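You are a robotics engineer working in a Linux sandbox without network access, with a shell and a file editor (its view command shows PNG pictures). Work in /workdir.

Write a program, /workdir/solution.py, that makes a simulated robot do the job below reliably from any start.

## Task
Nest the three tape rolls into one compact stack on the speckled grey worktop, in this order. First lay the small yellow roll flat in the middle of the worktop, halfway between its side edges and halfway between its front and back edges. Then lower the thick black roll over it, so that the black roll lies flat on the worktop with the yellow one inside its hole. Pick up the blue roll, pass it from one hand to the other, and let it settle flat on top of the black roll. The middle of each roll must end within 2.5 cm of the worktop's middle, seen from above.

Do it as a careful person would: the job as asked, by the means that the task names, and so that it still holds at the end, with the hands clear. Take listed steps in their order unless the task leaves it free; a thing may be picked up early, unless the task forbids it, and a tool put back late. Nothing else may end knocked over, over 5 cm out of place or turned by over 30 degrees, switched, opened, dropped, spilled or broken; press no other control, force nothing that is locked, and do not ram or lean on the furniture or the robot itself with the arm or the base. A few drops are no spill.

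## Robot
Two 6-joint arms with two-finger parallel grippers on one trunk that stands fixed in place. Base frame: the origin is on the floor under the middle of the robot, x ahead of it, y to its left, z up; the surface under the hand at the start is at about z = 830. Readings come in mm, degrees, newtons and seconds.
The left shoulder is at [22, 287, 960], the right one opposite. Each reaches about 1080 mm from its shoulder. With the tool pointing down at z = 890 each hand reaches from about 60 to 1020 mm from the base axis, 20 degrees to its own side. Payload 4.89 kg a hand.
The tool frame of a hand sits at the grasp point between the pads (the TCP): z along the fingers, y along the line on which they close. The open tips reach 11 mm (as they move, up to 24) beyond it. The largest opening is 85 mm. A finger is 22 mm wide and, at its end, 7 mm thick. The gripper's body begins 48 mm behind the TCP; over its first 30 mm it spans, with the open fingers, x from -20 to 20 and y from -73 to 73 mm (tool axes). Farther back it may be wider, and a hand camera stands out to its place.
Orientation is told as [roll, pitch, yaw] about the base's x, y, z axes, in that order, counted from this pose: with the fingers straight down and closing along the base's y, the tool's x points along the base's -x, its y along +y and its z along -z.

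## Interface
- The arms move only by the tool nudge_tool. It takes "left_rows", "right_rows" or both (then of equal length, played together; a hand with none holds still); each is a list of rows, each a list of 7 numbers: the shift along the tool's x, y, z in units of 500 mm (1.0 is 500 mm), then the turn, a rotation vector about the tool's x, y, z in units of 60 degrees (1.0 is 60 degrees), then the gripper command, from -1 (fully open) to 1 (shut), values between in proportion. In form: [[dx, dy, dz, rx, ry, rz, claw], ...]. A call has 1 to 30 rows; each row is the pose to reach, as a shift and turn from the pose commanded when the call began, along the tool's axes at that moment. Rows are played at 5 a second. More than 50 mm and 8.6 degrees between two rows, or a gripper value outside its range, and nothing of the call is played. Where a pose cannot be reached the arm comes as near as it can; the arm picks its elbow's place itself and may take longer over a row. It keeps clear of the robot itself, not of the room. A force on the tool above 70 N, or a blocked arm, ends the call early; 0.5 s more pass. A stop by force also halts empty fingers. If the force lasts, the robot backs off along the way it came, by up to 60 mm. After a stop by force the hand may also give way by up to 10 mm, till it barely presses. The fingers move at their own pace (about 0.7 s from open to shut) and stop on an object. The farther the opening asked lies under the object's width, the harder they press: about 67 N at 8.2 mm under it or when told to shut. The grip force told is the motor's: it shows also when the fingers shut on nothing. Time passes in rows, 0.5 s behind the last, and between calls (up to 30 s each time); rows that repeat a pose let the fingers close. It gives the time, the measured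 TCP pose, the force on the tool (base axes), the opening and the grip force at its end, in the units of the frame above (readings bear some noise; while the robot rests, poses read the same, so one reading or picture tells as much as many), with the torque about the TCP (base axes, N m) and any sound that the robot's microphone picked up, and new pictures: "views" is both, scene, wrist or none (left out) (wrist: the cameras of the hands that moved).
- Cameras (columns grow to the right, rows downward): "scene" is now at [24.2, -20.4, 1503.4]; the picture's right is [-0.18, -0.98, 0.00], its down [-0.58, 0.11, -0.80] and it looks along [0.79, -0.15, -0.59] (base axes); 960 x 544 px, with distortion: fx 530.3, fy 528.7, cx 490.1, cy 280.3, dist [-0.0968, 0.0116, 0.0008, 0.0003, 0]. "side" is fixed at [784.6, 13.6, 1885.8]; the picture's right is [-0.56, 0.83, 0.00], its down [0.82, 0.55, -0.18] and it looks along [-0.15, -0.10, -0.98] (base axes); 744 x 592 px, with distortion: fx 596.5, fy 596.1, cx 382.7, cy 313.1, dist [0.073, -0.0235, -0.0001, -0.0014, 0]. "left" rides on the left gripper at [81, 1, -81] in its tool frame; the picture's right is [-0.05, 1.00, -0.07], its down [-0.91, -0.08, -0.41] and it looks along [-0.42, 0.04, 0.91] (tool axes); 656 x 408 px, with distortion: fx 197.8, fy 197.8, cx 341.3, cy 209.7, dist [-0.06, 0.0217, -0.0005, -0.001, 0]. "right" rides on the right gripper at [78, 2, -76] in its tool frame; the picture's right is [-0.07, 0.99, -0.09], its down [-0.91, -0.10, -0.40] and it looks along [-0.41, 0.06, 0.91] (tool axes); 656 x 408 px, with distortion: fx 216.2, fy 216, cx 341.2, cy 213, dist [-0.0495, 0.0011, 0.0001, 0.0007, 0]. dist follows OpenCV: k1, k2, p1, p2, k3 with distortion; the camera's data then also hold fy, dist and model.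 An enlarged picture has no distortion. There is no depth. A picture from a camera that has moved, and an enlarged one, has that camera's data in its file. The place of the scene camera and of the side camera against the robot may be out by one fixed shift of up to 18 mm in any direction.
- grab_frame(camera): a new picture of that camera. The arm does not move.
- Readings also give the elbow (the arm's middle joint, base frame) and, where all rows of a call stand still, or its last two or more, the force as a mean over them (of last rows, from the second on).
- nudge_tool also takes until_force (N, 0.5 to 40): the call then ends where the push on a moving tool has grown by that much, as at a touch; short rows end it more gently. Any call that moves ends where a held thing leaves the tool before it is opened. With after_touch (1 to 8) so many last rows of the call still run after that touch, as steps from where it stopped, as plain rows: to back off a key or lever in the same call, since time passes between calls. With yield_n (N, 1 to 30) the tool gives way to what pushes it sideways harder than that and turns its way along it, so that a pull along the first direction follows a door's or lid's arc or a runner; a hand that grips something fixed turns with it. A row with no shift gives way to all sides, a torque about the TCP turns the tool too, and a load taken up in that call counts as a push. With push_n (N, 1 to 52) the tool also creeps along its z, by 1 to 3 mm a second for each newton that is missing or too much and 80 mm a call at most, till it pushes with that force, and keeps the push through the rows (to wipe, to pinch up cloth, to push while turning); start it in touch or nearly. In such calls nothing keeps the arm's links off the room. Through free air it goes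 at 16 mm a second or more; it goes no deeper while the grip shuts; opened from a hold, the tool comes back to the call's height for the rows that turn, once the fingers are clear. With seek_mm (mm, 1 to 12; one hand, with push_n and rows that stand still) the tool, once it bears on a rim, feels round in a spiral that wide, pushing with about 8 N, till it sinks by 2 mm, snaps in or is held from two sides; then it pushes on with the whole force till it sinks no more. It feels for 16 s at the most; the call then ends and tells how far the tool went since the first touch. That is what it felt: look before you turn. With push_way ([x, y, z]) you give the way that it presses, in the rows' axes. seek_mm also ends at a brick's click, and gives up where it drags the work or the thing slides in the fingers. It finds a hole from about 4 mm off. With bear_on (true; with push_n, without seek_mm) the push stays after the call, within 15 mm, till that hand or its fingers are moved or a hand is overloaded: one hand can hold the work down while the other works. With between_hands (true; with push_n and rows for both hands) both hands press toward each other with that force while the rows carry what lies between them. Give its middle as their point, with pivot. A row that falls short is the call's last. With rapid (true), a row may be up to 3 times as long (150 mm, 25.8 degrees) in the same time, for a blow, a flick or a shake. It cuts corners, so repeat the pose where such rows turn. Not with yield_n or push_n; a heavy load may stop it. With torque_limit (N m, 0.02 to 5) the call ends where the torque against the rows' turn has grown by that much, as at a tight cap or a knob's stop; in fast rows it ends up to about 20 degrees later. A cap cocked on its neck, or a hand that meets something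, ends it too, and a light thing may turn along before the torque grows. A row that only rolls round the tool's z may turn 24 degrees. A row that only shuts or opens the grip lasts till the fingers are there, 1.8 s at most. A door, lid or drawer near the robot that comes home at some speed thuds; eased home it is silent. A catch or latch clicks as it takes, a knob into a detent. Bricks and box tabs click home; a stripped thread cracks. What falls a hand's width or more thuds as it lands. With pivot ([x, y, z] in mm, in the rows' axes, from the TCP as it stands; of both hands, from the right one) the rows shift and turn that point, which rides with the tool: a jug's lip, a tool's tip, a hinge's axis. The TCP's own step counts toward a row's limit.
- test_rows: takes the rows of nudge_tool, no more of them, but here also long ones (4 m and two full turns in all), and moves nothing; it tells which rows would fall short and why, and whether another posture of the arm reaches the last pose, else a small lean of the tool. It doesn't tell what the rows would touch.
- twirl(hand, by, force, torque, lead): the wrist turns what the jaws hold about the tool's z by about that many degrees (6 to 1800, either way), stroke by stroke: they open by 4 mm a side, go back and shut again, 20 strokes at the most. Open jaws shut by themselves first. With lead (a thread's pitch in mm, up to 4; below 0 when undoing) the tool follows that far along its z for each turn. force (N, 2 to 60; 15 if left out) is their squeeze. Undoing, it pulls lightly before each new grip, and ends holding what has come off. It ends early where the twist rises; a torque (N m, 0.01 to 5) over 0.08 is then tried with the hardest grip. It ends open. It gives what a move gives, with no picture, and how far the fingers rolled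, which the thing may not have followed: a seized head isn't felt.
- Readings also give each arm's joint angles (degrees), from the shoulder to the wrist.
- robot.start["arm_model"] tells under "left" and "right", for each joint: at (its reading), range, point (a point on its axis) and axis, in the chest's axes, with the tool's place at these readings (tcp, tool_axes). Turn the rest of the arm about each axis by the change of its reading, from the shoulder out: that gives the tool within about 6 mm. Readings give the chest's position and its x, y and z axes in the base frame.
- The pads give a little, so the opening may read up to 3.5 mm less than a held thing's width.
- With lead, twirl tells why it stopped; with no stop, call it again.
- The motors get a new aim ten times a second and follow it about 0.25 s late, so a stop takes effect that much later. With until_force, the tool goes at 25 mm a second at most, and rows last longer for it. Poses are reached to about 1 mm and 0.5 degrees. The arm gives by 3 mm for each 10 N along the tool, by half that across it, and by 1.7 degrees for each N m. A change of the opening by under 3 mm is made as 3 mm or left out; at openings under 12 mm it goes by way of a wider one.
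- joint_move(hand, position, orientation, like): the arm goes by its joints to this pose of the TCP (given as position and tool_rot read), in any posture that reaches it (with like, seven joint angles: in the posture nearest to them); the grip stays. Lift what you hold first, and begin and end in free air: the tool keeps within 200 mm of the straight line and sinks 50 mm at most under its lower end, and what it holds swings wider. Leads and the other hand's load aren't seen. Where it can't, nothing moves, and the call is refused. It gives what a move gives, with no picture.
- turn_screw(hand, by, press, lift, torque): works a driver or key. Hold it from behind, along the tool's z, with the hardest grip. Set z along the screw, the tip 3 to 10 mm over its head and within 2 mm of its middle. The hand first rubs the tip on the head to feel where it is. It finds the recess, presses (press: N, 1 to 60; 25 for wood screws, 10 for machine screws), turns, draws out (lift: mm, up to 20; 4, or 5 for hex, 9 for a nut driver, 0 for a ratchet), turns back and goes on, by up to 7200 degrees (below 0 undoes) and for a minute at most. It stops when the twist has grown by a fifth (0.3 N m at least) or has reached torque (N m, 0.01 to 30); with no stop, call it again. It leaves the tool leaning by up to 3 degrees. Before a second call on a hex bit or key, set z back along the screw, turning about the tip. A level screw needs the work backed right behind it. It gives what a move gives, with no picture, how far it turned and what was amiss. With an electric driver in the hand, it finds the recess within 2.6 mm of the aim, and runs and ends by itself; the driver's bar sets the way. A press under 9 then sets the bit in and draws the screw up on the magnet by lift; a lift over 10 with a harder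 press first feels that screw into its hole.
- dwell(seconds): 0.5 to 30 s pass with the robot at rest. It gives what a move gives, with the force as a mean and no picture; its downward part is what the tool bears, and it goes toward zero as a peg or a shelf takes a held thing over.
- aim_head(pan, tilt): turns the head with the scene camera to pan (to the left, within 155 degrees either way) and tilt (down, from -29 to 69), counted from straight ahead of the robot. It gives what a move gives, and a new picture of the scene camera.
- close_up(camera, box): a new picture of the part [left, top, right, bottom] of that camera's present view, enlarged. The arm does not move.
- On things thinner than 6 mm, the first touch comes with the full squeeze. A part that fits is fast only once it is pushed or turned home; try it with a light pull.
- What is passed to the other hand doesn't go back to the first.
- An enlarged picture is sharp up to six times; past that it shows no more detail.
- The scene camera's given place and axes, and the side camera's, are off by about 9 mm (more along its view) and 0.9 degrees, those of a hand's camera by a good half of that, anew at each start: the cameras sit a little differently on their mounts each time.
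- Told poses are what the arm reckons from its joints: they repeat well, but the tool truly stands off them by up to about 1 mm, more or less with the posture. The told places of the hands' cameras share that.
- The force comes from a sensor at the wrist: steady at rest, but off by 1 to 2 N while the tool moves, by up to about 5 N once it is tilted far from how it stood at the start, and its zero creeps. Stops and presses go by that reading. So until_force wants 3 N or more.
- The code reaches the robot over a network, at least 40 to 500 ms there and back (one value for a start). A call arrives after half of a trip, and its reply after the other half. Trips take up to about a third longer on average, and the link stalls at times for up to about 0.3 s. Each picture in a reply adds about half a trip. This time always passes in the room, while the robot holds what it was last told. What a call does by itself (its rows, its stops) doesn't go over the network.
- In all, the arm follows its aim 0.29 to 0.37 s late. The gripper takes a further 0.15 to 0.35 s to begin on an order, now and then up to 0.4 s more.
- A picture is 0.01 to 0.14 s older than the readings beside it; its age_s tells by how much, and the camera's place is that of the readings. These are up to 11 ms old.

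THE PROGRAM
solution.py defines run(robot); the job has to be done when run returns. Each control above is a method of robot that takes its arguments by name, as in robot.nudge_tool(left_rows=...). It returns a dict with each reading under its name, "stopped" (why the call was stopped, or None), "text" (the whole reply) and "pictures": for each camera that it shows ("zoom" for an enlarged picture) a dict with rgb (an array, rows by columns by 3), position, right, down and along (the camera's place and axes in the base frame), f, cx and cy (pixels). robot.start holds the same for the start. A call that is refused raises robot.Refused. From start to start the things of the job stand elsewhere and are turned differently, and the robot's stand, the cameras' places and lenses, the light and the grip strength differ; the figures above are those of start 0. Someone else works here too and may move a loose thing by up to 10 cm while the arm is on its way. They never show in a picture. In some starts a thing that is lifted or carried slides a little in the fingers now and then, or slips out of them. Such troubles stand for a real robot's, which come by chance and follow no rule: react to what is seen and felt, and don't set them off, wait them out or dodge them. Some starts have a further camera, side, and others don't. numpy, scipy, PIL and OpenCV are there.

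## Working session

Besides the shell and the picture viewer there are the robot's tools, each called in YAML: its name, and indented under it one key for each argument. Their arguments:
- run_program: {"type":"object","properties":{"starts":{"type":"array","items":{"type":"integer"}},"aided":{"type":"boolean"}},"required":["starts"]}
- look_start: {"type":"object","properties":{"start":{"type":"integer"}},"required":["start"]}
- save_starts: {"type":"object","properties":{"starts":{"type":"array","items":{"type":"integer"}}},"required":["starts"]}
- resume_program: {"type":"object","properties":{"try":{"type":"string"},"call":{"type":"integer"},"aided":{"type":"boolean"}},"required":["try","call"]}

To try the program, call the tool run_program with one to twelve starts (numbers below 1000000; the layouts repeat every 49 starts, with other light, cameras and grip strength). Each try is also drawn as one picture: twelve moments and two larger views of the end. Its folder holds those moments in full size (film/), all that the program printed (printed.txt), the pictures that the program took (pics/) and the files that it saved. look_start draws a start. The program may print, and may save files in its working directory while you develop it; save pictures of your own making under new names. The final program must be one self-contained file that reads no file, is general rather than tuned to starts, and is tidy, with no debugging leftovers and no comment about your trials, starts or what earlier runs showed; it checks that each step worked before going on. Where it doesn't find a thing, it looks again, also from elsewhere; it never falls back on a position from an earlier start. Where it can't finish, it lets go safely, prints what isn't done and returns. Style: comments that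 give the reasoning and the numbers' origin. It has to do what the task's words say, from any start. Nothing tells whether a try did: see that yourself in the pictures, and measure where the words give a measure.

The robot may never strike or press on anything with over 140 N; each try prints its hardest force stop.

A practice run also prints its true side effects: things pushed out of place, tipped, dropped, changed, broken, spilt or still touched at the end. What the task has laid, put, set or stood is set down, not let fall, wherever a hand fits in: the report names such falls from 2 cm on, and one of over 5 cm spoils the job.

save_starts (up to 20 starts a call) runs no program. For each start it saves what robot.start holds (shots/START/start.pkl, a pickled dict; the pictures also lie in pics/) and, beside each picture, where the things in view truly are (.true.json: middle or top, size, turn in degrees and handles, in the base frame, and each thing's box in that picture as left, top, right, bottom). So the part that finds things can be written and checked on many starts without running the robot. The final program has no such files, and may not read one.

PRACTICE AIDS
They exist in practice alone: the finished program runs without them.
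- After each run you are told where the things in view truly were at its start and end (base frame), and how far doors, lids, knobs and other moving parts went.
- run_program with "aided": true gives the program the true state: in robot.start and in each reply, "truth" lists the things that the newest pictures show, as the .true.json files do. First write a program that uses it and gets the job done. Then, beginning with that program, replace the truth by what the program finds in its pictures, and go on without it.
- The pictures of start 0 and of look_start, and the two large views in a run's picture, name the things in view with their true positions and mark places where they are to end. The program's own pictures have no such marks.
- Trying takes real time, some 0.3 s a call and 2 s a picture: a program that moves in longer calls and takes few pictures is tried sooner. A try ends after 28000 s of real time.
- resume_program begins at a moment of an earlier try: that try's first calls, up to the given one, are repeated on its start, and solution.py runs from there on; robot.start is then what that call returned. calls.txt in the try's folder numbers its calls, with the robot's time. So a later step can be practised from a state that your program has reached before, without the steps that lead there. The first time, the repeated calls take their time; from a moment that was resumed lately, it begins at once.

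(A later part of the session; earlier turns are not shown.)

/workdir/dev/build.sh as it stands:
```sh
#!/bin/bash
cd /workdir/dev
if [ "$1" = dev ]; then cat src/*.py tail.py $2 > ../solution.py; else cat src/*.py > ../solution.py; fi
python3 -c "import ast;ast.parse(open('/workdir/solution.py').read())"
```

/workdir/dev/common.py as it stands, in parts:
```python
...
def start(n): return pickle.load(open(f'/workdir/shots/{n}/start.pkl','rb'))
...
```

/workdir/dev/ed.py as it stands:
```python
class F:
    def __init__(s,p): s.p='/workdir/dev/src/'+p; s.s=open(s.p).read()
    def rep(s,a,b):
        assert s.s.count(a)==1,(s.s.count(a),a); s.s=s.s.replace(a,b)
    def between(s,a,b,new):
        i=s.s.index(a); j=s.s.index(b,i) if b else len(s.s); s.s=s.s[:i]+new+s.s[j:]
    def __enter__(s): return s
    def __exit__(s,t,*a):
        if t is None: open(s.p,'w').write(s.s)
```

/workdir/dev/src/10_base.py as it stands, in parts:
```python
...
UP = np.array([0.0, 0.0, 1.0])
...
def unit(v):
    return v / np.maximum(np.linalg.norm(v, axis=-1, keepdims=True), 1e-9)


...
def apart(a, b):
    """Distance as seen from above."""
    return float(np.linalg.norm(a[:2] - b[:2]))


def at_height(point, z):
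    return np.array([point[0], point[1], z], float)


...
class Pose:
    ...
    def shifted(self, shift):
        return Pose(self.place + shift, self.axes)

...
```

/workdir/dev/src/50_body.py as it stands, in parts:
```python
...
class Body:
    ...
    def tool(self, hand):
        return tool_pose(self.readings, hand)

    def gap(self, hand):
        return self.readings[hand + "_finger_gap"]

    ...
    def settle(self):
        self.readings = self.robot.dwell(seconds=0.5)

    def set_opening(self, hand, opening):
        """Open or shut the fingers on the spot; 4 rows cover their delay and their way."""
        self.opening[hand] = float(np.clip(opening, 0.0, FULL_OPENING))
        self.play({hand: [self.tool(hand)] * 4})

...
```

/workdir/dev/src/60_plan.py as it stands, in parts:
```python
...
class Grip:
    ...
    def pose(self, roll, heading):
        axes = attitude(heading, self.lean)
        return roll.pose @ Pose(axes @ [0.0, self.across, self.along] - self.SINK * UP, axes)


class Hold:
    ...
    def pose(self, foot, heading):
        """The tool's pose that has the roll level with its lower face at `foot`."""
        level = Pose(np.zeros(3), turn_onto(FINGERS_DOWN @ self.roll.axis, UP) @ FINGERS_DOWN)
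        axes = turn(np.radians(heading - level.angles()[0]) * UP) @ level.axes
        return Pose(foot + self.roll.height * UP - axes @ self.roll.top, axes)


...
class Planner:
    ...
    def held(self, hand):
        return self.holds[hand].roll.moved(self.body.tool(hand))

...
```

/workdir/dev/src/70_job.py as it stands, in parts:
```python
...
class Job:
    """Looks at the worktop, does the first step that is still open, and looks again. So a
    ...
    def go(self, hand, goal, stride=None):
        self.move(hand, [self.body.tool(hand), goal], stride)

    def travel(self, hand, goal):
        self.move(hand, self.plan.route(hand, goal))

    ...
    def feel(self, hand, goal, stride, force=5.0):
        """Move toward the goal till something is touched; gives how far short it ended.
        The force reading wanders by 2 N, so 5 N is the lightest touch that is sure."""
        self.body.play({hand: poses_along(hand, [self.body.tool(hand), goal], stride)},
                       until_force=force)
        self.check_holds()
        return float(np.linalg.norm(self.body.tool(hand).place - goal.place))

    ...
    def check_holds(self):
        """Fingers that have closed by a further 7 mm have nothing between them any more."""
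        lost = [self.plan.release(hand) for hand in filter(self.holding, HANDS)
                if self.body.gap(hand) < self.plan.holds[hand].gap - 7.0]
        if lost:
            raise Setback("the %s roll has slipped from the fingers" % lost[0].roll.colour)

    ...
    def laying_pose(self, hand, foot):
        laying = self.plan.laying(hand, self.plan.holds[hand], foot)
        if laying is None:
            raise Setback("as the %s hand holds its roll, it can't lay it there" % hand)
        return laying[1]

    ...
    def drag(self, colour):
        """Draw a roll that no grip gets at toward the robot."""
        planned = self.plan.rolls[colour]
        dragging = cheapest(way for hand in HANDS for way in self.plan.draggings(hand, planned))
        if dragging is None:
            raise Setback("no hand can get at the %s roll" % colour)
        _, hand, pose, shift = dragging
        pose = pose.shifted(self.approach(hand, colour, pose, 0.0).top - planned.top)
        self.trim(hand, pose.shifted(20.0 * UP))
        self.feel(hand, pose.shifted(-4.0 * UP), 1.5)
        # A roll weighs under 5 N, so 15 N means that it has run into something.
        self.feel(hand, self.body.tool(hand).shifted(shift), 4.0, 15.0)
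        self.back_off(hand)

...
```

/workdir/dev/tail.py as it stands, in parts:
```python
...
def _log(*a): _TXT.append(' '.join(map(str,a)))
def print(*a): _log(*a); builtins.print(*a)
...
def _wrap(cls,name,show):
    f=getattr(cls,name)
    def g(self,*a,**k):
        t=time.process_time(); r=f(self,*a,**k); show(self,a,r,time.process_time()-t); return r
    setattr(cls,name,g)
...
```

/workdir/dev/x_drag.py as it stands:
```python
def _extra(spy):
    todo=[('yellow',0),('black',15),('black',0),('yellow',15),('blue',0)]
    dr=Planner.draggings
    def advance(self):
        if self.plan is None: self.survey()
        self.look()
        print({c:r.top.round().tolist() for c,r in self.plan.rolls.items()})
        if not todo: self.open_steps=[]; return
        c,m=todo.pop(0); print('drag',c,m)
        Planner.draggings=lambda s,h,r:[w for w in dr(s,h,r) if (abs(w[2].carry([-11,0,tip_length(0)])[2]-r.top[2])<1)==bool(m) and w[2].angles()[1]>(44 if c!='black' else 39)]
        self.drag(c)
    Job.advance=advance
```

run_program:
  starts: [32,26,81]
  aided: true

```text
start 32: the program ran to its end; ended at 161 s after 78 calls; force stops 0; side effects: none; picture: runs/010_start32/film.png
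truly, at the start (base frame, mm): insulating tape middle [981.0, -192.0, 831.0], turned -161.0 degrees; hobby chest worktop top [914.0, -120.0, 823.0], turned -135.0 degrees; duct tape middle [991.0, -2.0, 845.0], turned 43.0 degrees; masking tape middle [659.0, -171.0, 835.0], turned -44.0 degrees; purple filament spool middle [655.0, -513.0, 872.0], turned -75.0 degrees; paint brush middle [832.0, -338.0, 830.0], turned -84.0 degrees
truly, at the end (base frame, mm): insulating tape middle [966.0, -222.0, 831.0], turned -161.0 degrees; hobby chest worktop top [914.0, -120.0, 823.0], turned -135.0 degrees; duct tape middle [976.0, -86.0, 845.0], turned 42.0 degrees; masking tape middle [659.0, -171.0, 835.0], turned -44.0 degrees; lid middle [394.0, -731.0, 939.0], turned -135.0 degrees; green filament spool middle [528.0, -638.0, 872.0], turned -145.0 degrees; silica bead jar middle [394.0, -731.0, 897.0], turned -135.0 degrees; purple filament spool middle [655.0, -513.0, 872.0], turned -75.0 degrees; white desiccant cup middle [287.0, -823.0, 886.0], turned -135.0 degrees
truly, parts that move: top hobby chest drawer slides from 0 (shut) to 418 (open) mm: 0 at the start, 0 to 0 on the way, 0 at the end; second hobby chest drawer slides from 0 (shut) to 418 (open) mm: 0 at the start, 0 to 0 on the way, 0 at the end; third hobby chest drawer slides from 0 (shut) to 418 (open) mm: 0 at the start, 0 to 0 on the way, 0 at the end
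worktop: middle [ 911.9 -119.6  822.3], size [560. 542.]
{'blue': [660.0, -171.0, 846.0], 'black': [991.0, -2.0, 867.0], 'yellow': [980.0, -192.0, 839.0]}
drag yellow 0
setback: no hand can get at the yellow roll
{'blue': [660.0, -171.0, 846.0], 'black': [990.0, -2.0, 867.0], 'yellow': [980.0, -192.0, 839.0]}
drag black 15
{'blue': [660.0, -171.0, 846.0], 'black': [1041.0, -61.0, 867.0], 'yellow': [980.0, -192.0, 839.0]}
drag black 0
{'blue': [660.0, -171.0, 846.0], 'black': [975.0, -86.0, 867.0], 'yellow': [980.0, -192.0, 839.0]}
drag yellow 15
{'blue': [660.0, -171.0, 846.0], 'black': [975.0, -86.0, 867.0], 'yellow': [965.0, -221.0, 839.0]}
drag blue 0
setback: no hand can get at the blue roll
{'blue': [660.0, -171.0, 846.0], 'black': [975.0, -86.0, 867.0], 'yellow': [965.0, -222.0, 839.0]}
done; off the middle by 258 mm (blue), 72 mm (black), 115 mm (yellow)

start 26: the program ran to its end; ended at 132 s after 68 calls; force stops 0; side effects: none; picture: runs/010_start26/film.png
truly, at the start (base frame, mm): insulating tape middle [950.0, -37.0, 908.0], turned 147.0 degrees; hobby chest worktop top [925.0, -147.0, 898.0], turned -140.0 degrees; duct tape middle [1017.0, 134.0, 923.0], turned -43.0 degrees; masking tape middle [725.0, -220.0, 911.0], turned 8.0 degrees; purple filament spool middle [586.0, -590.0, 952.0], turned -40.0 degrees; paint brush middle [920.0, -410.0, 907.0], turned -96.0 degrees
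truly, at the end (base frame, mm): insulating tape middle [950.0, -37.0, 908.0], turned 147.0 degrees; hobby chest worktop top [925.0, -147.0, 898.0], turned -140.0 degrees; duct tape middle [949.0, 157.0, 923.0], turned -37.0 degrees; masking tape middle [725.0, -220.0, 911.0], turned 8.0 degrees; purple filament spool middle [586.0, -590.0, 952.0], turned -40.0 degrees; lid middle [306.0, -764.0, 1025.0], turned -140.0 degrees; green filament spool middle [478.0, -732.0, 952.0], turned -123.0 degrees; silica bead jar middle [306.0, -764.0, 979.0], turned -140.0 degrees
truly, parts that move: top hobby chest drawer slides from 0 (shut) to 456 (open) mm: 0 at the start, 0 to 0 on the way, 0 at the end; second hobby chest drawer slides from 0 (shut) to 456 (open) mm: 0 at the start, 0 to 0 on the way, 0 at the end
worktop: middle [ 923.7 -147.4  898.6], size [610. 591.]
{'blue': [725.0, -220.0, 924.0], 'black': [1017.0, 133.0, 948.0], 'yellow': [950.0, -38.0, 918.0]}
drag yellow 0
setback: no hand can get at the yellow roll
{'blue': [725.0, -220.0, 924.0], 'black': [1017.0, 133.0, 948.0], 'yellow': [950.0, -38.0, 918.0]}
drag black 15
{'blue': [725.0, -220.0, 924.0], 'black': [1016.0, 134.0, 948.0], 'yellow': [950.0, -38.0, 918.0]}
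drag black 0
{'blue': [725.0, -220.0, 924.0], 'black': [949.0, 156.0, 948.0], 'yellow': [950.0, -38.0, 918.0]}
drag yellow 15
setback: no hand can get at the yellow roll
{'blue': [725.0, -220.0, 924.0], 'black': [949.0, 156.0, 948.0], 'yellow': [950.0, -38.0, 918.0]}
drag blue 0
setback: no hand can get at the blue roll
{'blue': [725.0, -220.0, 924.0], 'black': [949.0, 156.0, 948.0], 'yellow': [950.0, -38.0, 918.0]}
done; off the middle by 212 mm (blue), 305 mm (black), 112 mm (yellow)

start 81: the program ran to its end; ended at 156 s after 73 calls; force stops 0; side effects: none; picture: runs/010_start81/film.png
truly, at the start (base frame, mm): insulating tape middle [981.0, -192.0, 831.0], turned -161.0 degrees; hobby chest worktop top [914.0, -120.0, 823.0], turned -135.0 degrees; duct tape middle [991.0, -2.0, 845.0], turned 43.0 degrees; masking tape middle [659.0, -171.0, 835.0], turned -44.0 degrees; purple filament spool middle [655.0, -513.0, 872.0], turned -75.0 degrees; paint brush middle [832.0, -338.0, 830.0], turned -84.0 degrees
truly, at the end (base frame, mm): insulating tape middle [975.0, -205.0, 831.0], turned -161.0 degrees; hobby chest worktop top [914.0, -120.0, 823.0], turned -135.0 degrees; duct tape middle [1001.0, -53.0, 845.0], turned 43.0 degrees; masking tape middle [659.0, -171.0, 835.0], turned -44.0 degrees; lid middle [394.0, -731.0, 939.0], turned -135.0 degrees; green filament spool middle [528.0, -638.0, 872.0], turned -145.0 degrees; silica bead jar middle [394.0, -731.0, 897.0], turned -135.0 degrees; purple filament spool middle [655.0, -513.0, 872.0], turned -75.0 degrees
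truly, parts that move: top hobby chest drawer slides from 0 (shut) to 418 (open) mm: 0 at the start, 0 to 0 on the way, 0 at the end; second hobby chest drawer slides from 0 (shut) to 418 (open) mm: 0 at the start, 0 to 0 on the way, 0 at the end; third hobby chest drawer slides from 0 (shut) to 418 (open) mm: 0 at the start, 0 to 0 on the way, 0 at the end
worktop: middle [ 912.  -119.6  822.7], size [561. 542.]
{'blue': [660.0, -172.0, 846.0], 'black': [990.0, -2.0, 868.0], 'yellow': [980.0, -192.0, 839.0]}
drag yellow 0
setback: no hand can get at the yellow roll
{'blue': [659.0, -172.0, 846.0], 'black': [990.0, -2.0, 868.0], 'yellow': [980.0, -192.0, 839.0]}
drag black 15
{'blue': [659.0, -172.0, 846.0], 'black': [990.0, -2.0, 868.0], 'yellow': [980.0, -192.0, 839.0]}
drag black 0
setback: the black roll is no longer where it was
{'blue': [659.0, -172.0, 846.0], 'black': [1000.0, -53.0, 868.0], 'yellow': [980.0, -192.0, 839.0]}
drag yellow 15
{'blue': [659.0, -172.0, 846.0], 'black': [1000.0, -53.0, 868.0], 'yellow': [974.0, -205.0, 839.0]}
drag blue 0
setback: no hand can get at the blue roll
{'blue': [659.0, -172.0, 846.0], 'black': [1000.0, -53.0, 868.0], 'yellow': [974.0, -205.0, 839.0]}
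done; off the middle by 258 mm (blue), 110 mm (black), 105 mm (yellow)
```

```bash
cd /workdir/runs; for s in 32 26 81; do grep -v "scene" 010_start$s/log.txt | grep -A6 "drag black 15" | cut -c1-190; done; grep -A8 "drag black 15" 010_start32/log.txt | head -0; sed -n 42,52p 010_start26/calls.txt
```

```text
drag black 15
   #43 confirm left black q0.98 [991.5  -1.6 844.8] t0.0 [53.8 38.6 44.9] true [991.0, -2.0, 845.0] t0 ERR [ 0.5  0.4 -0.2] 0.0 0.0s
{'blue': [660.0, -171.0, 846.0], 'black': [1041.0, -61.0, 867.0], 'yellow': [980.0, -192.0, 839.0]}
drag black 0
   #55 confirm right black q0.99 [1043.   -61.1  844.8] t0.0 [53.9 38.6 44.9] true [1043.0, -61.0, 845.0] t0 ERR [ 0.  -0.1 -0.2] 0.0 0.0s
{'blue': [660.0, -171.0, 846.0], 'black': [975.0, -86.0, 867.0], 'yellow': [980.0, -192.0, 839.0]}
drag yellow 15
drag black 15
   #43 confirm left black q0.99 [1017.7  133.   923.2] t0.0 [58.9 42.2 49.1] true [1017.0, 134.0, 923.0] t0 ERR [ 0.7 -1.   0.2] 0.0 0.0s
   #48 STOP stopped in row 17 (left hand): the force on the tool changed by as much as was asked; the commanded pose now l [-0.9, 1.9, 2.5] [-0.2, -0.1, -0.3]
{'blue': [725.0, -220.0, 924.0], 'black': [1016.0, 134.0, 948.0], 'yellow': [950.0, -38.0, 918.0]}
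drag black 0
   #55 confirm left black q0.96 [1016.3  133.5  923.2] t0.0 [58.9 42.2 49.1] true [1016.0, 135.0, 923.0] t0 ERR [ 0.3 -1.5  0.2] 0.0 0.0s
{'blue': [725.0, -220.0, 924.0], 'black': [949.0, 156.0, 948.0], 'yellow': [950.0, -38.0, 918.0]}
drag black 15
   #43 confirm left black q0.98 [991.5  -2.  845.1] t0.0 [53.7 38.5 44.9] true [991.0, -2.0, 845.0] t0 ERR [0.5 0.  0.1] 0.0 0.0s
   #48 STOP stopped in row 17 (left hand): the force on the tool changed by as much as was asked; the commanded pose now l [-1.2, 0.4, 0.2] [-0.6, 0.6, -0.4]
{'blue': [659.0, -172.0, 846.0], 'black': [990.0, -2.0, 868.0], 'yellow': [980.0, -192.0, 839.0]}
drag black 0
   #55 confirm left black q0.22 None true [1001.0, -53.0, 845.0] t0 0.1s
setback: the black roll is no longer where it was
42 76.1 s dwell
43 76.3 s close_up
44 77.5 s dwell
45 79.9 s nudge_tool
46 81.0 s dwell
47 82.5 s nudge_tool
48 86.9 s nudge_tool
49 91.5 s nudge_tool
50 94.1 s nudge_tool
51 98.0 s nudge_tool
52 98.1 s close_up
```

```bash
cd /workdir/dev; python3 - <<'E'
from ed import F
with F('70_job.py') as f:
    f.rep('''        # A roll weighs under 5 N, so 15 N means that it has run into something.
        self.feel(hand, self.body.tool(hand).shifted(shift), 4.0, 15.0)
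''','''        # The arm gives 0.2 mm a newton, so 2 mm past a touch it bears down with 10 N.
        self.go(hand, self.body.tool(hand).shifted(-2.0 * UP), 1.0)
        self.feel(hand, self.body.tool(hand).shifted(shift), 4.0, 15.0)
''')
E
sed -i "s/todo=\[.*/todo=[('black',15),('black',15),('yellow',15),('yellow',0)]/; s/>(44 if c!='black' else 39)/>39/" x_drag.py; cat >> x_drag.py <<'E'
    _wrap(Job,'feel',lambda s,a,r,t:_log('   feel',round(r,1),s.body.readings[a[0]+'_contact_force']))
E
./build.sh dev x_drag.py
```

```text
(no output)
```

run_program:
  starts: [26,81]
  aided: true

```text
start 26: the program ran to its end; ended at 189 s after 87 calls; force stops 0; side effects: none; picture: runs/011_start26/film.png
truly, at the start (base frame, mm): insulating tape middle [950.0, -37.0, 908.0], turned 147.0 degrees; hobby chest worktop top [925.0, -147.0, 898.0], turned -140.0 degrees; duct tape middle [1017.0, 134.0, 923.0], turned -43.0 degrees; masking tape middle [725.0, -220.0, 911.0], turned 8.0 degrees; purple filament spool middle [586.0, -590.0, 952.0], turned -40.0 degrees; paint brush middle [920.0, -410.0, 907.0], turned -96.0 degrees
truly, at the end (base frame, mm): insulating tape middle [817.0, -31.0, 908.0], turned 147.0 degrees; hobby chest worktop top [925.0, -147.0, 898.0], turned -140.0 degrees; duct tape middle [880.0, 113.0, 923.0], turned -43.0 degrees; masking tape middle [725.0, -220.0, 911.0], turned 8.0 degrees; purple filament spool middle [586.0, -590.0, 952.0], turned -40.0 degrees; green filament spool middle [478.0, -732.0, 952.0], turned -123.0 degrees; silica bead jar middle [306.0, -764.0, 979.0], turned -140.0 degrees
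truly, parts that move: top hobby chest drawer slides from 0 (shut) to 456 (open) mm: 0 at the start, 0 to 0 on the way, 0 at the end; second hobby chest drawer slides from 0 (shut) to 456 (open) mm: 0 at the start, 0 to 0 on the way, 0 at the end; third hobby chest drawer slides from 0 (shut) to 456 (open) mm: 0 at the start, 0 to 0 on the way, 0 at the end
worktop: middle [ 924.3 -147.6  898.6], size [611. 590.]
{'blue': [725.0, -220.0, 924.0], 'black': [1017.0, 133.0, 948.0], 'yellow': [951.0, -38.0, 918.0]}
drag black 15
{'blue': [725.0, -220.0, 924.0], 'black': [945.0, 155.0, 948.0], 'yellow': [951.0, -38.0, 918.0]}
drag black 15
{'blue': [725.0, -220.0, 924.0], 'black': [880.0, 112.0, 948.0], 'yellow': [951.0, -38.0, 918.0]}
drag yellow 15
{'blue': [725.0, -220.0, 924.0], 'black': [880.0, 112.0, 948.0], 'yellow': [881.0, -68.0, 918.0]}
drag yellow 0
{'blue': [725.0, -220.0, 924.0], 'black': [880.0, 112.0, 948.0], 'yellow': [818.0, -31.0, 918.0]}
done; off the middle by 212 mm (blue), 263 mm (black), 158 mm (yellow)

start 81: the program ran to its end; ended at 197 s after 89 calls; force stops 0; side effects: none; picture: runs/011_start81/film.png
truly, at the start (base frame, mm): insulating tape middle [981.0, -192.0, 831.0], turned -161.0 degrees; hobby chest worktop top [914.0, -120.0, 823.0], turned -135.0 degrees; duct tape middle [991.0, -2.0, 845.0], turned 43.0 degrees; masking tape middle [659.0, -171.0, 835.0], turned -44.0 degrees; purple filament spool middle [655.0, -513.0, 872.0], turned -75.0 degrees; paint brush middle [832.0, -338.0, 830.0], turned -84.0 degrees
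truly, at the end (base frame, mm): insulating tape middle [841.0, -163.0, 831.0], turned -161.0 degrees; hobby chest worktop top [914.0, -120.0, 823.0], turned -135.0 degrees; duct tape middle [912.0, 43.0, 845.0], turned 48.0 degrees; masking tape middle [659.0, -171.0, 835.0], turned -44.0 degrees; lid middle [394.0, -731.0, 939.0], turned -135.0 degrees; green filament spool middle [528.0, -638.0, 872.0], turned -145.0 degrees; silica bead jar middle [394.0, -731.0, 897.0], turned -135.0 degrees; purple filament spool middle [655.0, -513.0, 872.0], turned -75.0 degrees
truly, parts that move: top hobby chest drawer slides from 0 (shut) to 418 (open) mm: 0 at the start, 0 to 0 on the way, 0 at the end; second hobby chest drawer slides from 0 (shut) to 418 (open) mm: 0 at the start, 0 to 0 on the way, 0 at the end; third hobby chest drawer slides from 0 (shut) to 418 (open) mm: 0 at the start, 0 to 0 on the way, 0 at the end
worktop: middle [ 911.1 -119.7  822.9], size [560. 541.]
{'blue': [660.0, -171.0, 846.0], 'black': [990.0, -2.0, 868.0], 'yellow': [980.0, -192.0, 840.0]}
drag black 15
{'blue': [659.0, -171.0, 846.0], 'black': [923.0, 30.0, 868.0], 'yellow': [980.0, -192.0, 840.0]}
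drag black 15
{'blue': [659.0, -171.0, 846.0], 'black': [910.0, 42.0, 868.0], 'yellow': [980.0, -192.0, 840.0]}
drag yellow 15
{'blue': [659.0, -171.0, 846.0], 'black': [910.0, 42.0, 868.0], 'yellow': [903.0, -211.0, 840.0]}
drag yellow 0
{'blue': [659.0, -171.0, 846.0], 'black': [911.0, 42.0, 868.0], 'yellow': [840.0, -163.0, 840.0]}
done; off the middle by 257 mm (blue), 162 mm (black), 83 mm (yellow)
```

```bash
cd /workdir/runs; grep -v "scene" 011_start81/log.txt | grep -A6 "drag black 15" | cut -c1-190; grep -v scene 010_start32/log.txt | head -12 | cut -c1-150;  sed -n 42,52p 010_start32/calls.txt; ls 010_start32/film
```

```text
drag black 15
   #41 confirm left black q0.98 [991.3  -2.  845.3] t0.0 [53.7 38.5 44.8] true [991.0, -2.0, 845.0] t0 ERR [0.3 0.  0.3] 0.0 0.0s
   #46 STOP stopped in row 16 (left hand): the force on the tool changed by as much as was asked; the commanded pose now l [-1.3, 0.2, 0.0] [-0.2, 0.5, 0.3]
   feel 3.6 [-1.3, 0.2, 0.0]
   feel 1.0 [1.3, -0.5, 2.8]
{'blue': [659.0, -171.0, 846.0], 'black': [923.0, 30.0, 868.0], 'yellow': [980.0, -192.0, 840.0]}
drag black 15
   #54 confirm left black q0.98 [924.   30.1 845.3] t0.0 [53.8 38.6 44.8] true [924.0, 30.0, 845.0] t0 ERR [-0.   0.1  0.3] 0.0 0.0s
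   feel 3.3 [-1.8, 0.8, 4.4]
   feel 4.4 [-0.9, 0.0, -0.8]
{'blue': [659.0, -171.0, 846.0], 'black': [910.0, 42.0, 868.0], 'yellow': [980.0, -192.0, 840.0]}
drag yellow 15
   #66 confirm right yellow q0.98 [ 981.4 -191.8  831.2] t0.0 [27.4 18.1 16.6] true [981.0, -192.0, 831.0] t0 ERR [0.4 0.2 0.2] 0.0 0.0s
worktop: middle [ 911.9 -119.6  822.3], size [560. 542.]
   survey filled 0.79 spilled 0.003 [158, 130, 201, 94, 112, 150, 160, 89, 128]
{'blue': [660.0, -171.0, 846.0], 'black': [991.0, -2.0, 867.0], 'yellow': [980.0, -192.0, 839.0]}
drag yellow 0
setback: no hand can get at the yellow roll
{'blue': [660.0, -171.0, 846.0], 'black': [990.0, -2.0, 867.0], 'yellow': [980.0, -192.0, 839.0]}
drag black 15
   #43 confirm left black q0.98 [991.5  -1.6 844.8] t0.0 [53.8 38.6 44.9] true [991.0, -2.0, 845.0] t0 ERR [ 0.5  0.4 -0.2] 0.0 0.0s
{'blue': [660.0, -171.0, 846.0], 'black': [1041.0, -61.0, 867.0], 'yellow': [980.0, -192.0, 839.0]}
drag black 0
   #55 confirm right black q0.99 [1043.   -61.1  844.8] t0.0 [53.9 38.6 44.9] true [1043.0, -61.0, 845.0] t0 ERR [ 0.  -0.1 -0.2] 0.0 0.0s
{'blue': [660.0, -171.0, 846.0], 'black': [975.0, -86.0, 867.0], 'yellow': [980.0, -192.0, 839.0]}
42 77.4 s dwell
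43 77.5 s close_up
44 78.8 s dwell
45 81.0 s nudge_tool
46 82.2 s dwell
47 83.5 s nudge_tool
48 87.5 s nudge_tool
49 92.1 s nudge_tool
50 94.6 s nudge_tool
51 98.7 s nudge_tool
52 98.9 s close_up
00_0s.png
01_10s.png
02_21s.png
03_40s.png
04_53s.png
05_64s.png
06_76s.png
07_88s.png
08_106s.png
09_129s.png
10_147s.png
11_161s.png
```

```bash
cd /workdir/dev; cat > x_drop.py <<'E'
def _extra(spy):
    rng=np.random.default_rng(int(abs(sum(spy.start['left_position']))*10))
    todo={'yellow':[],'black':[rng.uniform(15,35),rng.uniform(35,60),rng.uniform(60,90)],'blue':[rng.uniform(80,105),rng.uniform(55,80),rng.uniform(25,55)]}
    lay=Job.lay; Job.ROUNDS=22
    def lay2(self,hand,foot,hover):
        c=self.plan.held(hand).colour
        if todo[c] and apart(foot,self.worktop.middle)<25:
            d=todo[c].pop(0); pose=self.laying_pose(hand,foot)
            way=unit(at_height(self.plan.held(hand).top-foot,0))
            self.travel(hand,pose.shifted(hover*UP+d*way))
            print('DROP',c,round(d),'#%d'%spy.n)
            g=self.body.gap(hand); self.body.set_opening(hand,g+8); self.body.settle(); self.body.set_opening(hand,0)
            self.check_holds()
        return lay(self,hand,foot,hover)
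    Job.lay=lay2
E
./build.sh dev x_drop.py
```

```text
(no output)
```

run_program:
  starts: [18,20,21,22,23,24]
  aided: true

```text
start 18: the program ran to its end; ended at 328 s after 213 calls; force stops 0; side effects: none; picture: runs/012_start18/film.png
truly, at the start (base frame, mm): insulating tape middle [799.0, -112.0, 835.0], turned 150.0 degrees; hobby chest worktop top [883.0, -152.0, 826.0], turned -140.0 degrees; duct tape middle [924.0, -17.0, 849.0], turned 24.0 degrees; masking tape middle [637.0, -147.0, 838.0], turned -4.0 degrees; purple filament spool middle [595.0, -526.0, 875.0], turned -80.0 degrees; paint brush middle [851.0, -357.0, 834.0], turned -18.0 degrees; mug middle [1029.0, -318.0, 873.0], turned 18.0 degrees; green filament spool middle [458.0, -642.0, 875.0], turned -150.0 degrees
truly, at the end (base frame, mm): insulating tape middle [874.0, -149.0, 835.0], turned 143.0 degrees; hobby chest worktop top [883.0, -152.0, 826.0], turned -140.0 degrees; duct tape middle [875.0, -158.0, 849.0], turned 15.0 degrees; masking tape middle [874.0, -157.0, 883.0], turned 64.0 degrees; green filament spool middle [458.0, -642.0, 875.0], turned -150.0 degrees; purple filament spool middle [595.0, -526.0, 875.0], turned -80.0 degrees; lid middle [318.0, -725.0, 943.0], turned -140.0 degrees; silica bead jar middle [318.0, -725.0, 901.0], turned -140.0 degrees
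truly, parts that move: top hobby chest drawer slides from 0 (shut) to 420 (open) mm: 0 at the start, 0 to 0 on the way, 0 at the end; second hobby chest drawer slides from 0 (shut) to 420 (open) mm: 0 at the start, 0 to 0 on the way, 0 at the end; third hobby chest drawer slides from 0 (shut) to 420 (open) mm: 0 at the start, 0 to 0 on the way, 0 at the end
worktop: middle [ 880.8 -152.   825.7], size [562. 544.]
DROP black 22 #84
setback: the black roll has slipped from the fingers
DROP blue 85 #130
setback: the blue roll has slipped from the fingers
DROP blue 74 #160
setback: the blue roll has slipped from the fingers
DROP blue 34 #191
done; off the middle by 9 mm (blue), 9 mm (black), 8 mm (yellow)

start 20: the program ran to its end; ended at 751 s after 453 calls; force stops 0; side effects: none; picture: runs/012_start20/film.png
truly, at the start (base frame, mm): insulating tape middle [703.0, -22.0, 898.0], turned -109.0 degrees; hobby chest worktop top [850.0, -209.0, 888.0], turned -142.0 degrees; duct tape middle [847.0, 14.0, 913.0], turned -146.0 degrees; masking tape middle [568.0, -136.0, 901.0], turned 126.0 degrees; purple filament spool middle [551.0, -592.0, 942.0], turned -46.0 degrees; paint brush middle [762.0, -408.0, 898.0], turned -112.0 degrees; mug middle [911.0, -367.0, 940.0], turned 0.0 degrees
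truly, at the end (base frame, mm): insulating tape middle [848.0, -209.0, 898.0], turned -107.0 degrees; hobby chest worktop top [850.0, -209.0, 888.0], turned -142.0 degrees; duct tape middle [848.0, -209.0, 913.0], turned -147.0 degrees; masking tape middle [764.0, -253.0, 929.0], turned -22.0 degrees; purple filament spool middle [554.0, -597.0, 942.0], turned -44.0 degrees; green filament spool middle [323.0, -740.0, 942.0], turned -167.0 degrees; lid middle [211.0, -808.0, 1016.0], turned -142.0 degrees; paint brush middle [762.0, -408.0, 898.0], turned -112.0 degrees; silica bead jar middle [211.0, -808.0, 970.0], turned -142.0 degrees
truly, parts that move: top hobby chest drawer slides from 0 (shut) to 457 (open) mm: 0 at the start, 0 to 0 on the way, 0 at the end; second hobby chest drawer slides from 0 (shut) to 457 (open) mm: 0 at the start, 0 to 0 on the way, 0 at the end; third hobby chest drawer slides from 0 (shut) to 457 (open) mm: 0 at the start, 0 to 0 on the way, 0 at the end
worktop: middle [ 848.8 -209.5  888.6], size [611. 591.]
DROP black 20 #90
setback: the black roll has slipped from the fingers
DROP black 51 #175
setback: the black roll has slipped from the fingers
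DROP black 63 #208
setback: the black roll has slipped from the fingers
DROP blue 104 #347
setback: the blue roll has slipped from the fingers
setback: the blue roll has been moved
setback: the blue roll has been moved
setback: the blue roll has been moved
setback: the blue roll has been moved
setback: the blue roll has been moved
setback: the blue roll has been moved
setback: the fingers met something on the way to the blue roll
setback: the blue roll has been moved
setback: the fingers met something on the way to the blue roll
setback: the blue roll has been moved
setback: the blue roll has been moved
setback: the fingers met something on the way to the blue roll
not done: not seen in place is the blue roll

start 21: the program ran to its end; ended at 831 s after 562 calls; force stops 0; side effects: none; picture: runs/012_start21/film.png
truly, at the start (base frame, mm): insulating tape middle [808.0, -70.0, 938.0], turned 114.0 degrees; hobby chest worktop top [861.0, -194.0, 928.0], turned -142.0 degrees; duct tape middle [943.0, 77.0, 954.0], turned -40.0 degrees; masking tape middle [603.0, -261.0, 942.0], turned 86.0 degrees; paint brush middle [807.0, -468.0, 938.0], turned -92.0 degrees; purple filament spool middle [544.0, -645.0, 984.0], turned -133.0 degrees
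truly, at the end (base frame, mm): insulating tape middle [860.0, -191.0, 938.0], turned 103.0 degrees; hobby chest worktop top [861.0, -194.0, 928.0], turned -142.0 degrees; duct tape middle [862.0, -190.0, 954.0], turned -98.0 degrees; masking tape middle [861.0, -190.0, 993.0], turned 178.0 degrees; purple filament spool middle [544.0, -645.0, 984.0], turned -133.0 degrees; green filament spool middle [359.0, -732.0, 984.0], turned -152.0 degrees; lid middle [196.0, -820.0, 1061.0], turned -142.0 degrees
truly, parts that move: top hobby chest drawer slides from 0 (shut) to 476 (open) mm: 0 at the start, 0 to 0 on the way, 0 at the end; second hobby chest drawer slides from 0 (shut) to 476 (open) mm: 0 at the start, 0 to 0 on the way, 0 at the end
worktop: middle [ 859.5 -192.5  928.2], size [638. 617.]
DROP black 29 #85
setback: the black roll does not come down flat
DROP black 57 #190
setback: the black roll does not come down flat
DROP black 81 #300
setback: the black roll does not come down flat
DROP blue 80 #460
setback: the blue roll has slipped from the fingers
DROP blue 75 #489
setback: the blue roll has slipped from the fingers
DROP blue 55 #521
setback: the blue roll has slipped from the fingers
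done; off the middle by 3 mm (blue), 4 mm (black), 2 mm (yellow)

start 22: the program ran to its end; ended at 563 s after 315 calls; force stops 0; side effects: none; picture: runs/012_start22/film.png
truly, at the start (base frame, mm): insulating tape middle [676.0, 53.0, 830.0], turned -23.0 degrees; hobby chest worktop top [859.0, 2.0, 821.0], turned -129.0 degrees; duct tape middle [764.0, 206.0, 844.0], turned 54.0 degrees; masking tape middle [574.0, -30.0, 833.0], turned 104.0 degrees; purple filament spool middle [641.0, -419.0, 870.0], turned -69.0 degrees; paint brush middle [832.0, -195.0, 829.0], turned -67.0 degrees; green filament spool middle [527.0, -558.0, 870.0], turned -139.0 degrees
truly, at the end (base frame, mm): insulating tape middle [861.0, 5.0, 830.0], turned -26.0 degrees; hobby chest worktop top [859.0, 2.0, 821.0], turned -129.0 degrees; duct tape middle [863.0, 7.0, 844.0], turned 85.0 degrees; masking tape middle [861.0, 6.0, 878.0], turned 79.0 degrees; lid middle [403.0, -664.0, 938.0], turned -129.0 degrees; green filament spool middle [527.0, -558.0, 870.0], turned -139.0 degrees; silica bead jar middle [403.0, -664.0, 896.0], turned -129.0 degrees; purple filament spool middle [641.0, -419.0, 870.0], turned -69.0 degrees; white desiccant cup middle [305.0, -768.0, 886.0], turned -129.0 degrees
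truly, parts that move: top hobby chest drawer slides from 0 (shut) to 421 (open) mm: 0 at the start, 0 to 0 on the way, 0 at the end; second hobby chest drawer slides from 0 (shut) to 421 (open) mm: 0 at the start, 0 to 0 on the way, 0 at the end; third hobby chest drawer slides from 0 (shut) to 421 (open) mm: 0 at the start, 0 to 0 on the way, 0 at the end
worktop: middle [857.4   2.  820.7], size [564. 546.]
DROP black 30 #87
setback: the black roll has slipped from the fingers
DROP black 59 #117
setback: the black roll has slipped from the fingers
DROP black 78 #148
setback: the black roll has slipped from the fingers
DROP blue 103 #231
setback: the blue roll has slipped from the fingers
DROP blue 80 #258
setback: the blue roll has slipped from the fingers
DROP blue 39 #287
done; off the middle by 5 mm (blue), 8 mm (black), 5 mm (yellow)

start 23: the program ran to its end; ended at 350 s after 219 calls; force stops 0; side effects: none; picture: runs/012_start23/film.png
truly, at the start (base frame, mm): insulating tape middle [569.0, -40.0, 819.0], turned -174.0 degrees; hobby chest worktop top [876.0, -54.0, 810.0], turned -136.0 degrees; duct tape middle [808.0, 158.0, 832.0], turned 136.0 degrees; masking tape middle [696.0, -97.0, 822.0], turned -114.0 degrees; purple filament spool middle [645.0, -433.0, 858.0], turned -24.0 degrees; paint brush middle [877.0, -234.0, 817.0], turned -44.0 degrees; mug middle [997.0, -201.0, 858.0], turned 43.0 degrees; green filament spool middle [495.0, -564.0, 858.0], turned -146.0 degrees
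truly, at the end (base frame, mm): insulating tape middle [874.0, -51.0, 819.0], turned -168.0 degrees; hobby chest worktop top [876.0, -54.0, 810.0], turned -136.0 degrees; duct tape middle [870.0, -46.0, 832.0], turned 124.0 degrees; masking tape middle [870.0, -45.0, 866.0], turned 14.0 degrees; lid middle [363.0, -654.0, 925.0], turned -136.0 degrees; green filament spool middle [495.0, -564.0, 858.0], turned -146.0 degrees; silica bead jar middle [363.0, -654.0, 883.0], turned -136.0 degrees; purple filament spool middle [645.0, -433.0, 858.0], turned -24.0 degrees; white desiccant cup middle [257.0, -745.0, 874.0], turned -136.0 degrees
truly, parts that move: top hobby chest drawer slides from 0 (shut) to 412 (open) mm: 0 at the start, 0 to 0 on the way, 0 at the end; second hobby chest drawer slides from 0 (shut) to 412 (open) mm: 0 at the start, 0 to 0 on the way, 0 at the end; third hobby chest drawer slides from 0 (shut) to 412 (open) mm: 0 at the start, 0 to 0 on the way, 0 at the end
worktop: middle [874.7 -54.  809.6], size [552. 535.]
DROP black 25 #91
setback: the black roll has slipped from the fingers
DROP blue 88 #137
setback: the blue roll has slipped from the fingers
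DROP blue 62 #166
setback: the blue roll has slipped from the fingers
DROP blue 38 #193
done; off the middle by 10 mm (blue), 9 mm (black), 3 mm (yellow)

start 24: the program ran to its end; ended at 716 s after 421 calls; force stops 0; side effects: none; picture: runs/012_start24/film.png
truly, at the start (base frame, mm): insulating tape middle [796.0, -72.0, 924.0], turned 45.0 degrees; hobby chest worktop top [887.0, -64.0, 914.0], turned -135.0 degrees; duct tape middle [864.0, 144.0, 939.0], turned -150.0 degrees; masking tape middle [700.0, -163.0, 927.0], turned -34.0 degrees; purple filament spool middle [620.0, -447.0, 968.0], turned -126.0 degrees; green filament spool middle [477.0, -624.0, 968.0], turned -86.0 degrees
truly, at the end (base frame, mm): insulating tape middle [886.0, -60.0, 924.0], turned 29.0 degrees; hobby chest worktop top [887.0, -64.0, 914.0], turned -135.0 degrees; duct tape middle [886.0, -59.0, 939.0], turned 171.0 degrees; masking tape middle [886.0, -59.0, 977.0], turned -170.0 degrees; green filament spool middle [477.0, -624.0, 968.0], turned -86.0 degrees; purple filament spool middle [620.0, -447.0, 968.0], turned -126.0 degrees; lid middle [316.0, -752.0, 1044.0], turned -135.0 degrees; silica bead jar middle [316.0, -752.0, 997.0], turned -135.0 degrees
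truly, parts that move: top hobby chest drawer slides from 0 (shut) to 467 (open) mm: 0 at the start, 0 to 0 on the way, 0 at the end; second hobby chest drawer slides from 0 (shut) to 467 (open) mm: 0 at the start, 0 to 0 on the way, 0 at the end; third hobby chest drawer slides from 0 (shut) to 467 (open) mm: 0 at the start, 0 to 0 on the way, 0 at the end
worktop: middle [886.4 -64.3 913.9], size [626. 606.]
DROP black 17 #87
setback: the black roll has slipped from the fingers
DROP blue 85 #133
setback: the blue roll has slipped from the fingers
DROP blue 65 #162
setback: the blue roll has slipped from the fingers
DROP blue 28 #192
DROP black 57 #317
setback: the black roll has slipped from the fingers
DROP black 66 #344
setback: the black roll has slipped from the fingers
done; off the middle by 5 mm (blue), 5 mm (black), 5 mm (yellow)
```

```bash
cd /workdir/runs; sh_() { sed -E 's/ \[[0-9. ]+\] true/ true/; s/ [0-9.]+s$//; s/: the force on the tool changed.*now l.? / /; s/  +/ /g' | cut -c1-150; }; grep -A400 "DROP blue" 012_start20/log.txt | grep -v -E "scene (black|yellow)|(left|right) yellow" | sh_ | head -48
```

```text
DROP blue 104 #347
setback: the blue roll has slipped from the fingers
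 #354 confirm scene blue q0.24 None true [764.0, -253.0, 929.0] t32
 #354 flat scene blue q0.40 None true [764.0, -253.0, 929.0] t32
 #354 askew scene blue q0.96 [ 757.4 -251. 932.9] t32.1 true [764.0, -253.0, 929.0] t32 ERR [-6.6 2. 3.9] 0.1
 picking right blue 6.1 side -1 lean 30 depth 21 head 80
 #357 confirm right blue q0.98 [ 763.3 -252.5 928.7] t31.7 true [764.0, -253.0, 929.0] t32 ERR [-0.7 0.5 -0.3] -0.3
setback: the blue roll has been moved
 #361 confirm scene blue q0.96 [ 757.6 -251. 932.8] t32.1 true [764.0, -253.0, 929.0] t32 ERR [-6.4 2. 3.8] 0.1
 picking right blue 6.1 side -1 lean 30 depth 21 head 80
 #364 confirm right blue q0.98 [ 763.3 -252.5 928.6] t31.7 true [764.0, -253.0, 929.0] t32 ERR [-0.7 0.5 -0.4] -0.3
setback: the blue roll has been moved
 #368 confirm scene blue q0.96 [ 757.6 -251.1 932.8] t32.1 true [764.0, -253.0, 929.0] t32 ERR [-6.4 1.9 3.8] 0.1
 picking right blue 6.1 side -1 lean 30 depth 21 head 80
 #371 confirm right blue q0.98 [ 763.3 -252.4 928.4] t31.6 true [764.0, -253.0, 929.0] t32 ERR [-0.7 0.6 -0.6] -0.4
setback: the blue roll has been moved
 #375 confirm scene blue q0.96 [ 757.6 -251. 932.8] t32.0 true [764.0, -253.0, 929.0] t32 ERR [-6.4 2. 3.8] 0.0
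 picking right blue 6.1 side -1 lean 30 depth 21 head 80
 #378 confirm right blue q0.98 [ 763.5 -252.5 928.6] t31.7 true [764.0, -253.0, 929.0] t32 ERR [-0.5 0.5 -0.4] -0.3
setback: the blue roll has been moved
 #382 confirm scene blue q0.96 [ 757.2 -250.9 933.1] t32.0 true [764.0, -253.0, 929.0] t32 ERR [-6.8 2.1 4.1] -0.0
 picking right blue 6.1 side -1 lean 30 depth 21 head 80
 #385 confirm right blue q0.98 [ 763.5 -252.5 928.7] t31.7 true [764.0, -253.0, 929.0] t32 ERR [-0.5 0.5 -0.3] -0.3
setback: the blue roll has been moved
 #389 confirm scene blue q0.96 [ 757.5 -251. 932.8] t32.0 true [764.0, -253.0, 929.0] t32 ERR [-6.5 2. 3.8] 0.0
 picking right blue 6.1 side -1 lean 30 depth 21 head 80
 #392 confirm right blue q0.98 [ 763.4 -252.5 928.6] t31.7 true [764.0, -253.0, 929.0] t32 ERR [-0.6 0.5 -0.4] -0.3
setback: the blue roll has been moved
 #396 confirm scene blue q0.96 [ 757.6 -251. 932.8] t32.0 true [764.0, -253.0, 929.0] t32 ERR [-6.4 2. 3.8] 0.0
 picking right blue 6.1 side -1 lean 30 depth 21 head 80
 #399 confirm right blue q0.98 [ 763.4 -252.4 928.6] t31.7 true [764.0, -253.0, 929.0] t32 ERR [-0.6 0.6 -0.4] -0.3
setback: the fingers met something on the way to the blue roll
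 #408 confirm scene blue q0.96 [ 757.5 -250.9 932.9] t32.1 true [764.0, -253.0, 929.0] t32 ERR [-6.5 2.1 3.9] 0.1
 picking right blue 6.1 side -1 lean 30 depth 21 head 80
 #411 confirm right blue q0.98 [ 763.4 -252.5 928.9] t31.7 true [764.0, -253.0, 929.0] t32 ERR [-0.6 0.5 -0.1] -0.3
setback: the blue roll has been moved
 #415 confirm scene blue q0.96 [ 757.9 -251.1 932.5] t32.0 true [764.0, -253.0, 929.0] t32 ERR [-6.1 1.9 3.5] 0.0
 picking right blue 6.1 side -1 lean 30 depth 21 head 80
 #418 confirm right blue q0.98 [ 763.3 -252.5 928.6] t31.6 true [764.0, -253.0, 929.0] t32 ERR [-0.7 0.5 -0.4] -0.4
setback: the fingers met something on the way to the blue roll
 #427 confirm scene blue q0.96 [ 757.7 -251.1 932.7] t32.0 true [764.0, -253.0, 929.0] t32 ERR [-6.3 1.9 3.7] 0.0
 picking right blue 6.1 side -1 lean 30 depth 21 head 80
 #430 confirm right blue q0.98 [ 763.4 -252.5 928.6] t31.6 true [764.0, -253.0, 929.0] t32 ERR [-0.6 0.5 -0.4] -0.4
setback: the blue roll has been moved
 #434 confirm scene blue q0.96 [ 757.4 -250.9 932.9] t32.0 true [764.0, -253.0, 929.0] t32 ERR [-6.6 2.1 3.9] 0.0
 picking right blue 6.1 side -1 lean 30 depth 21 head 80
 #437 confirm right blue q0.98 [ 763.2 -252.7 928.6] t31.6 true [764.0, -253.0, 929.0] t32 ERR [-0.8 0.3 -0.4] -0.4
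setback: the blue roll has been moved
```

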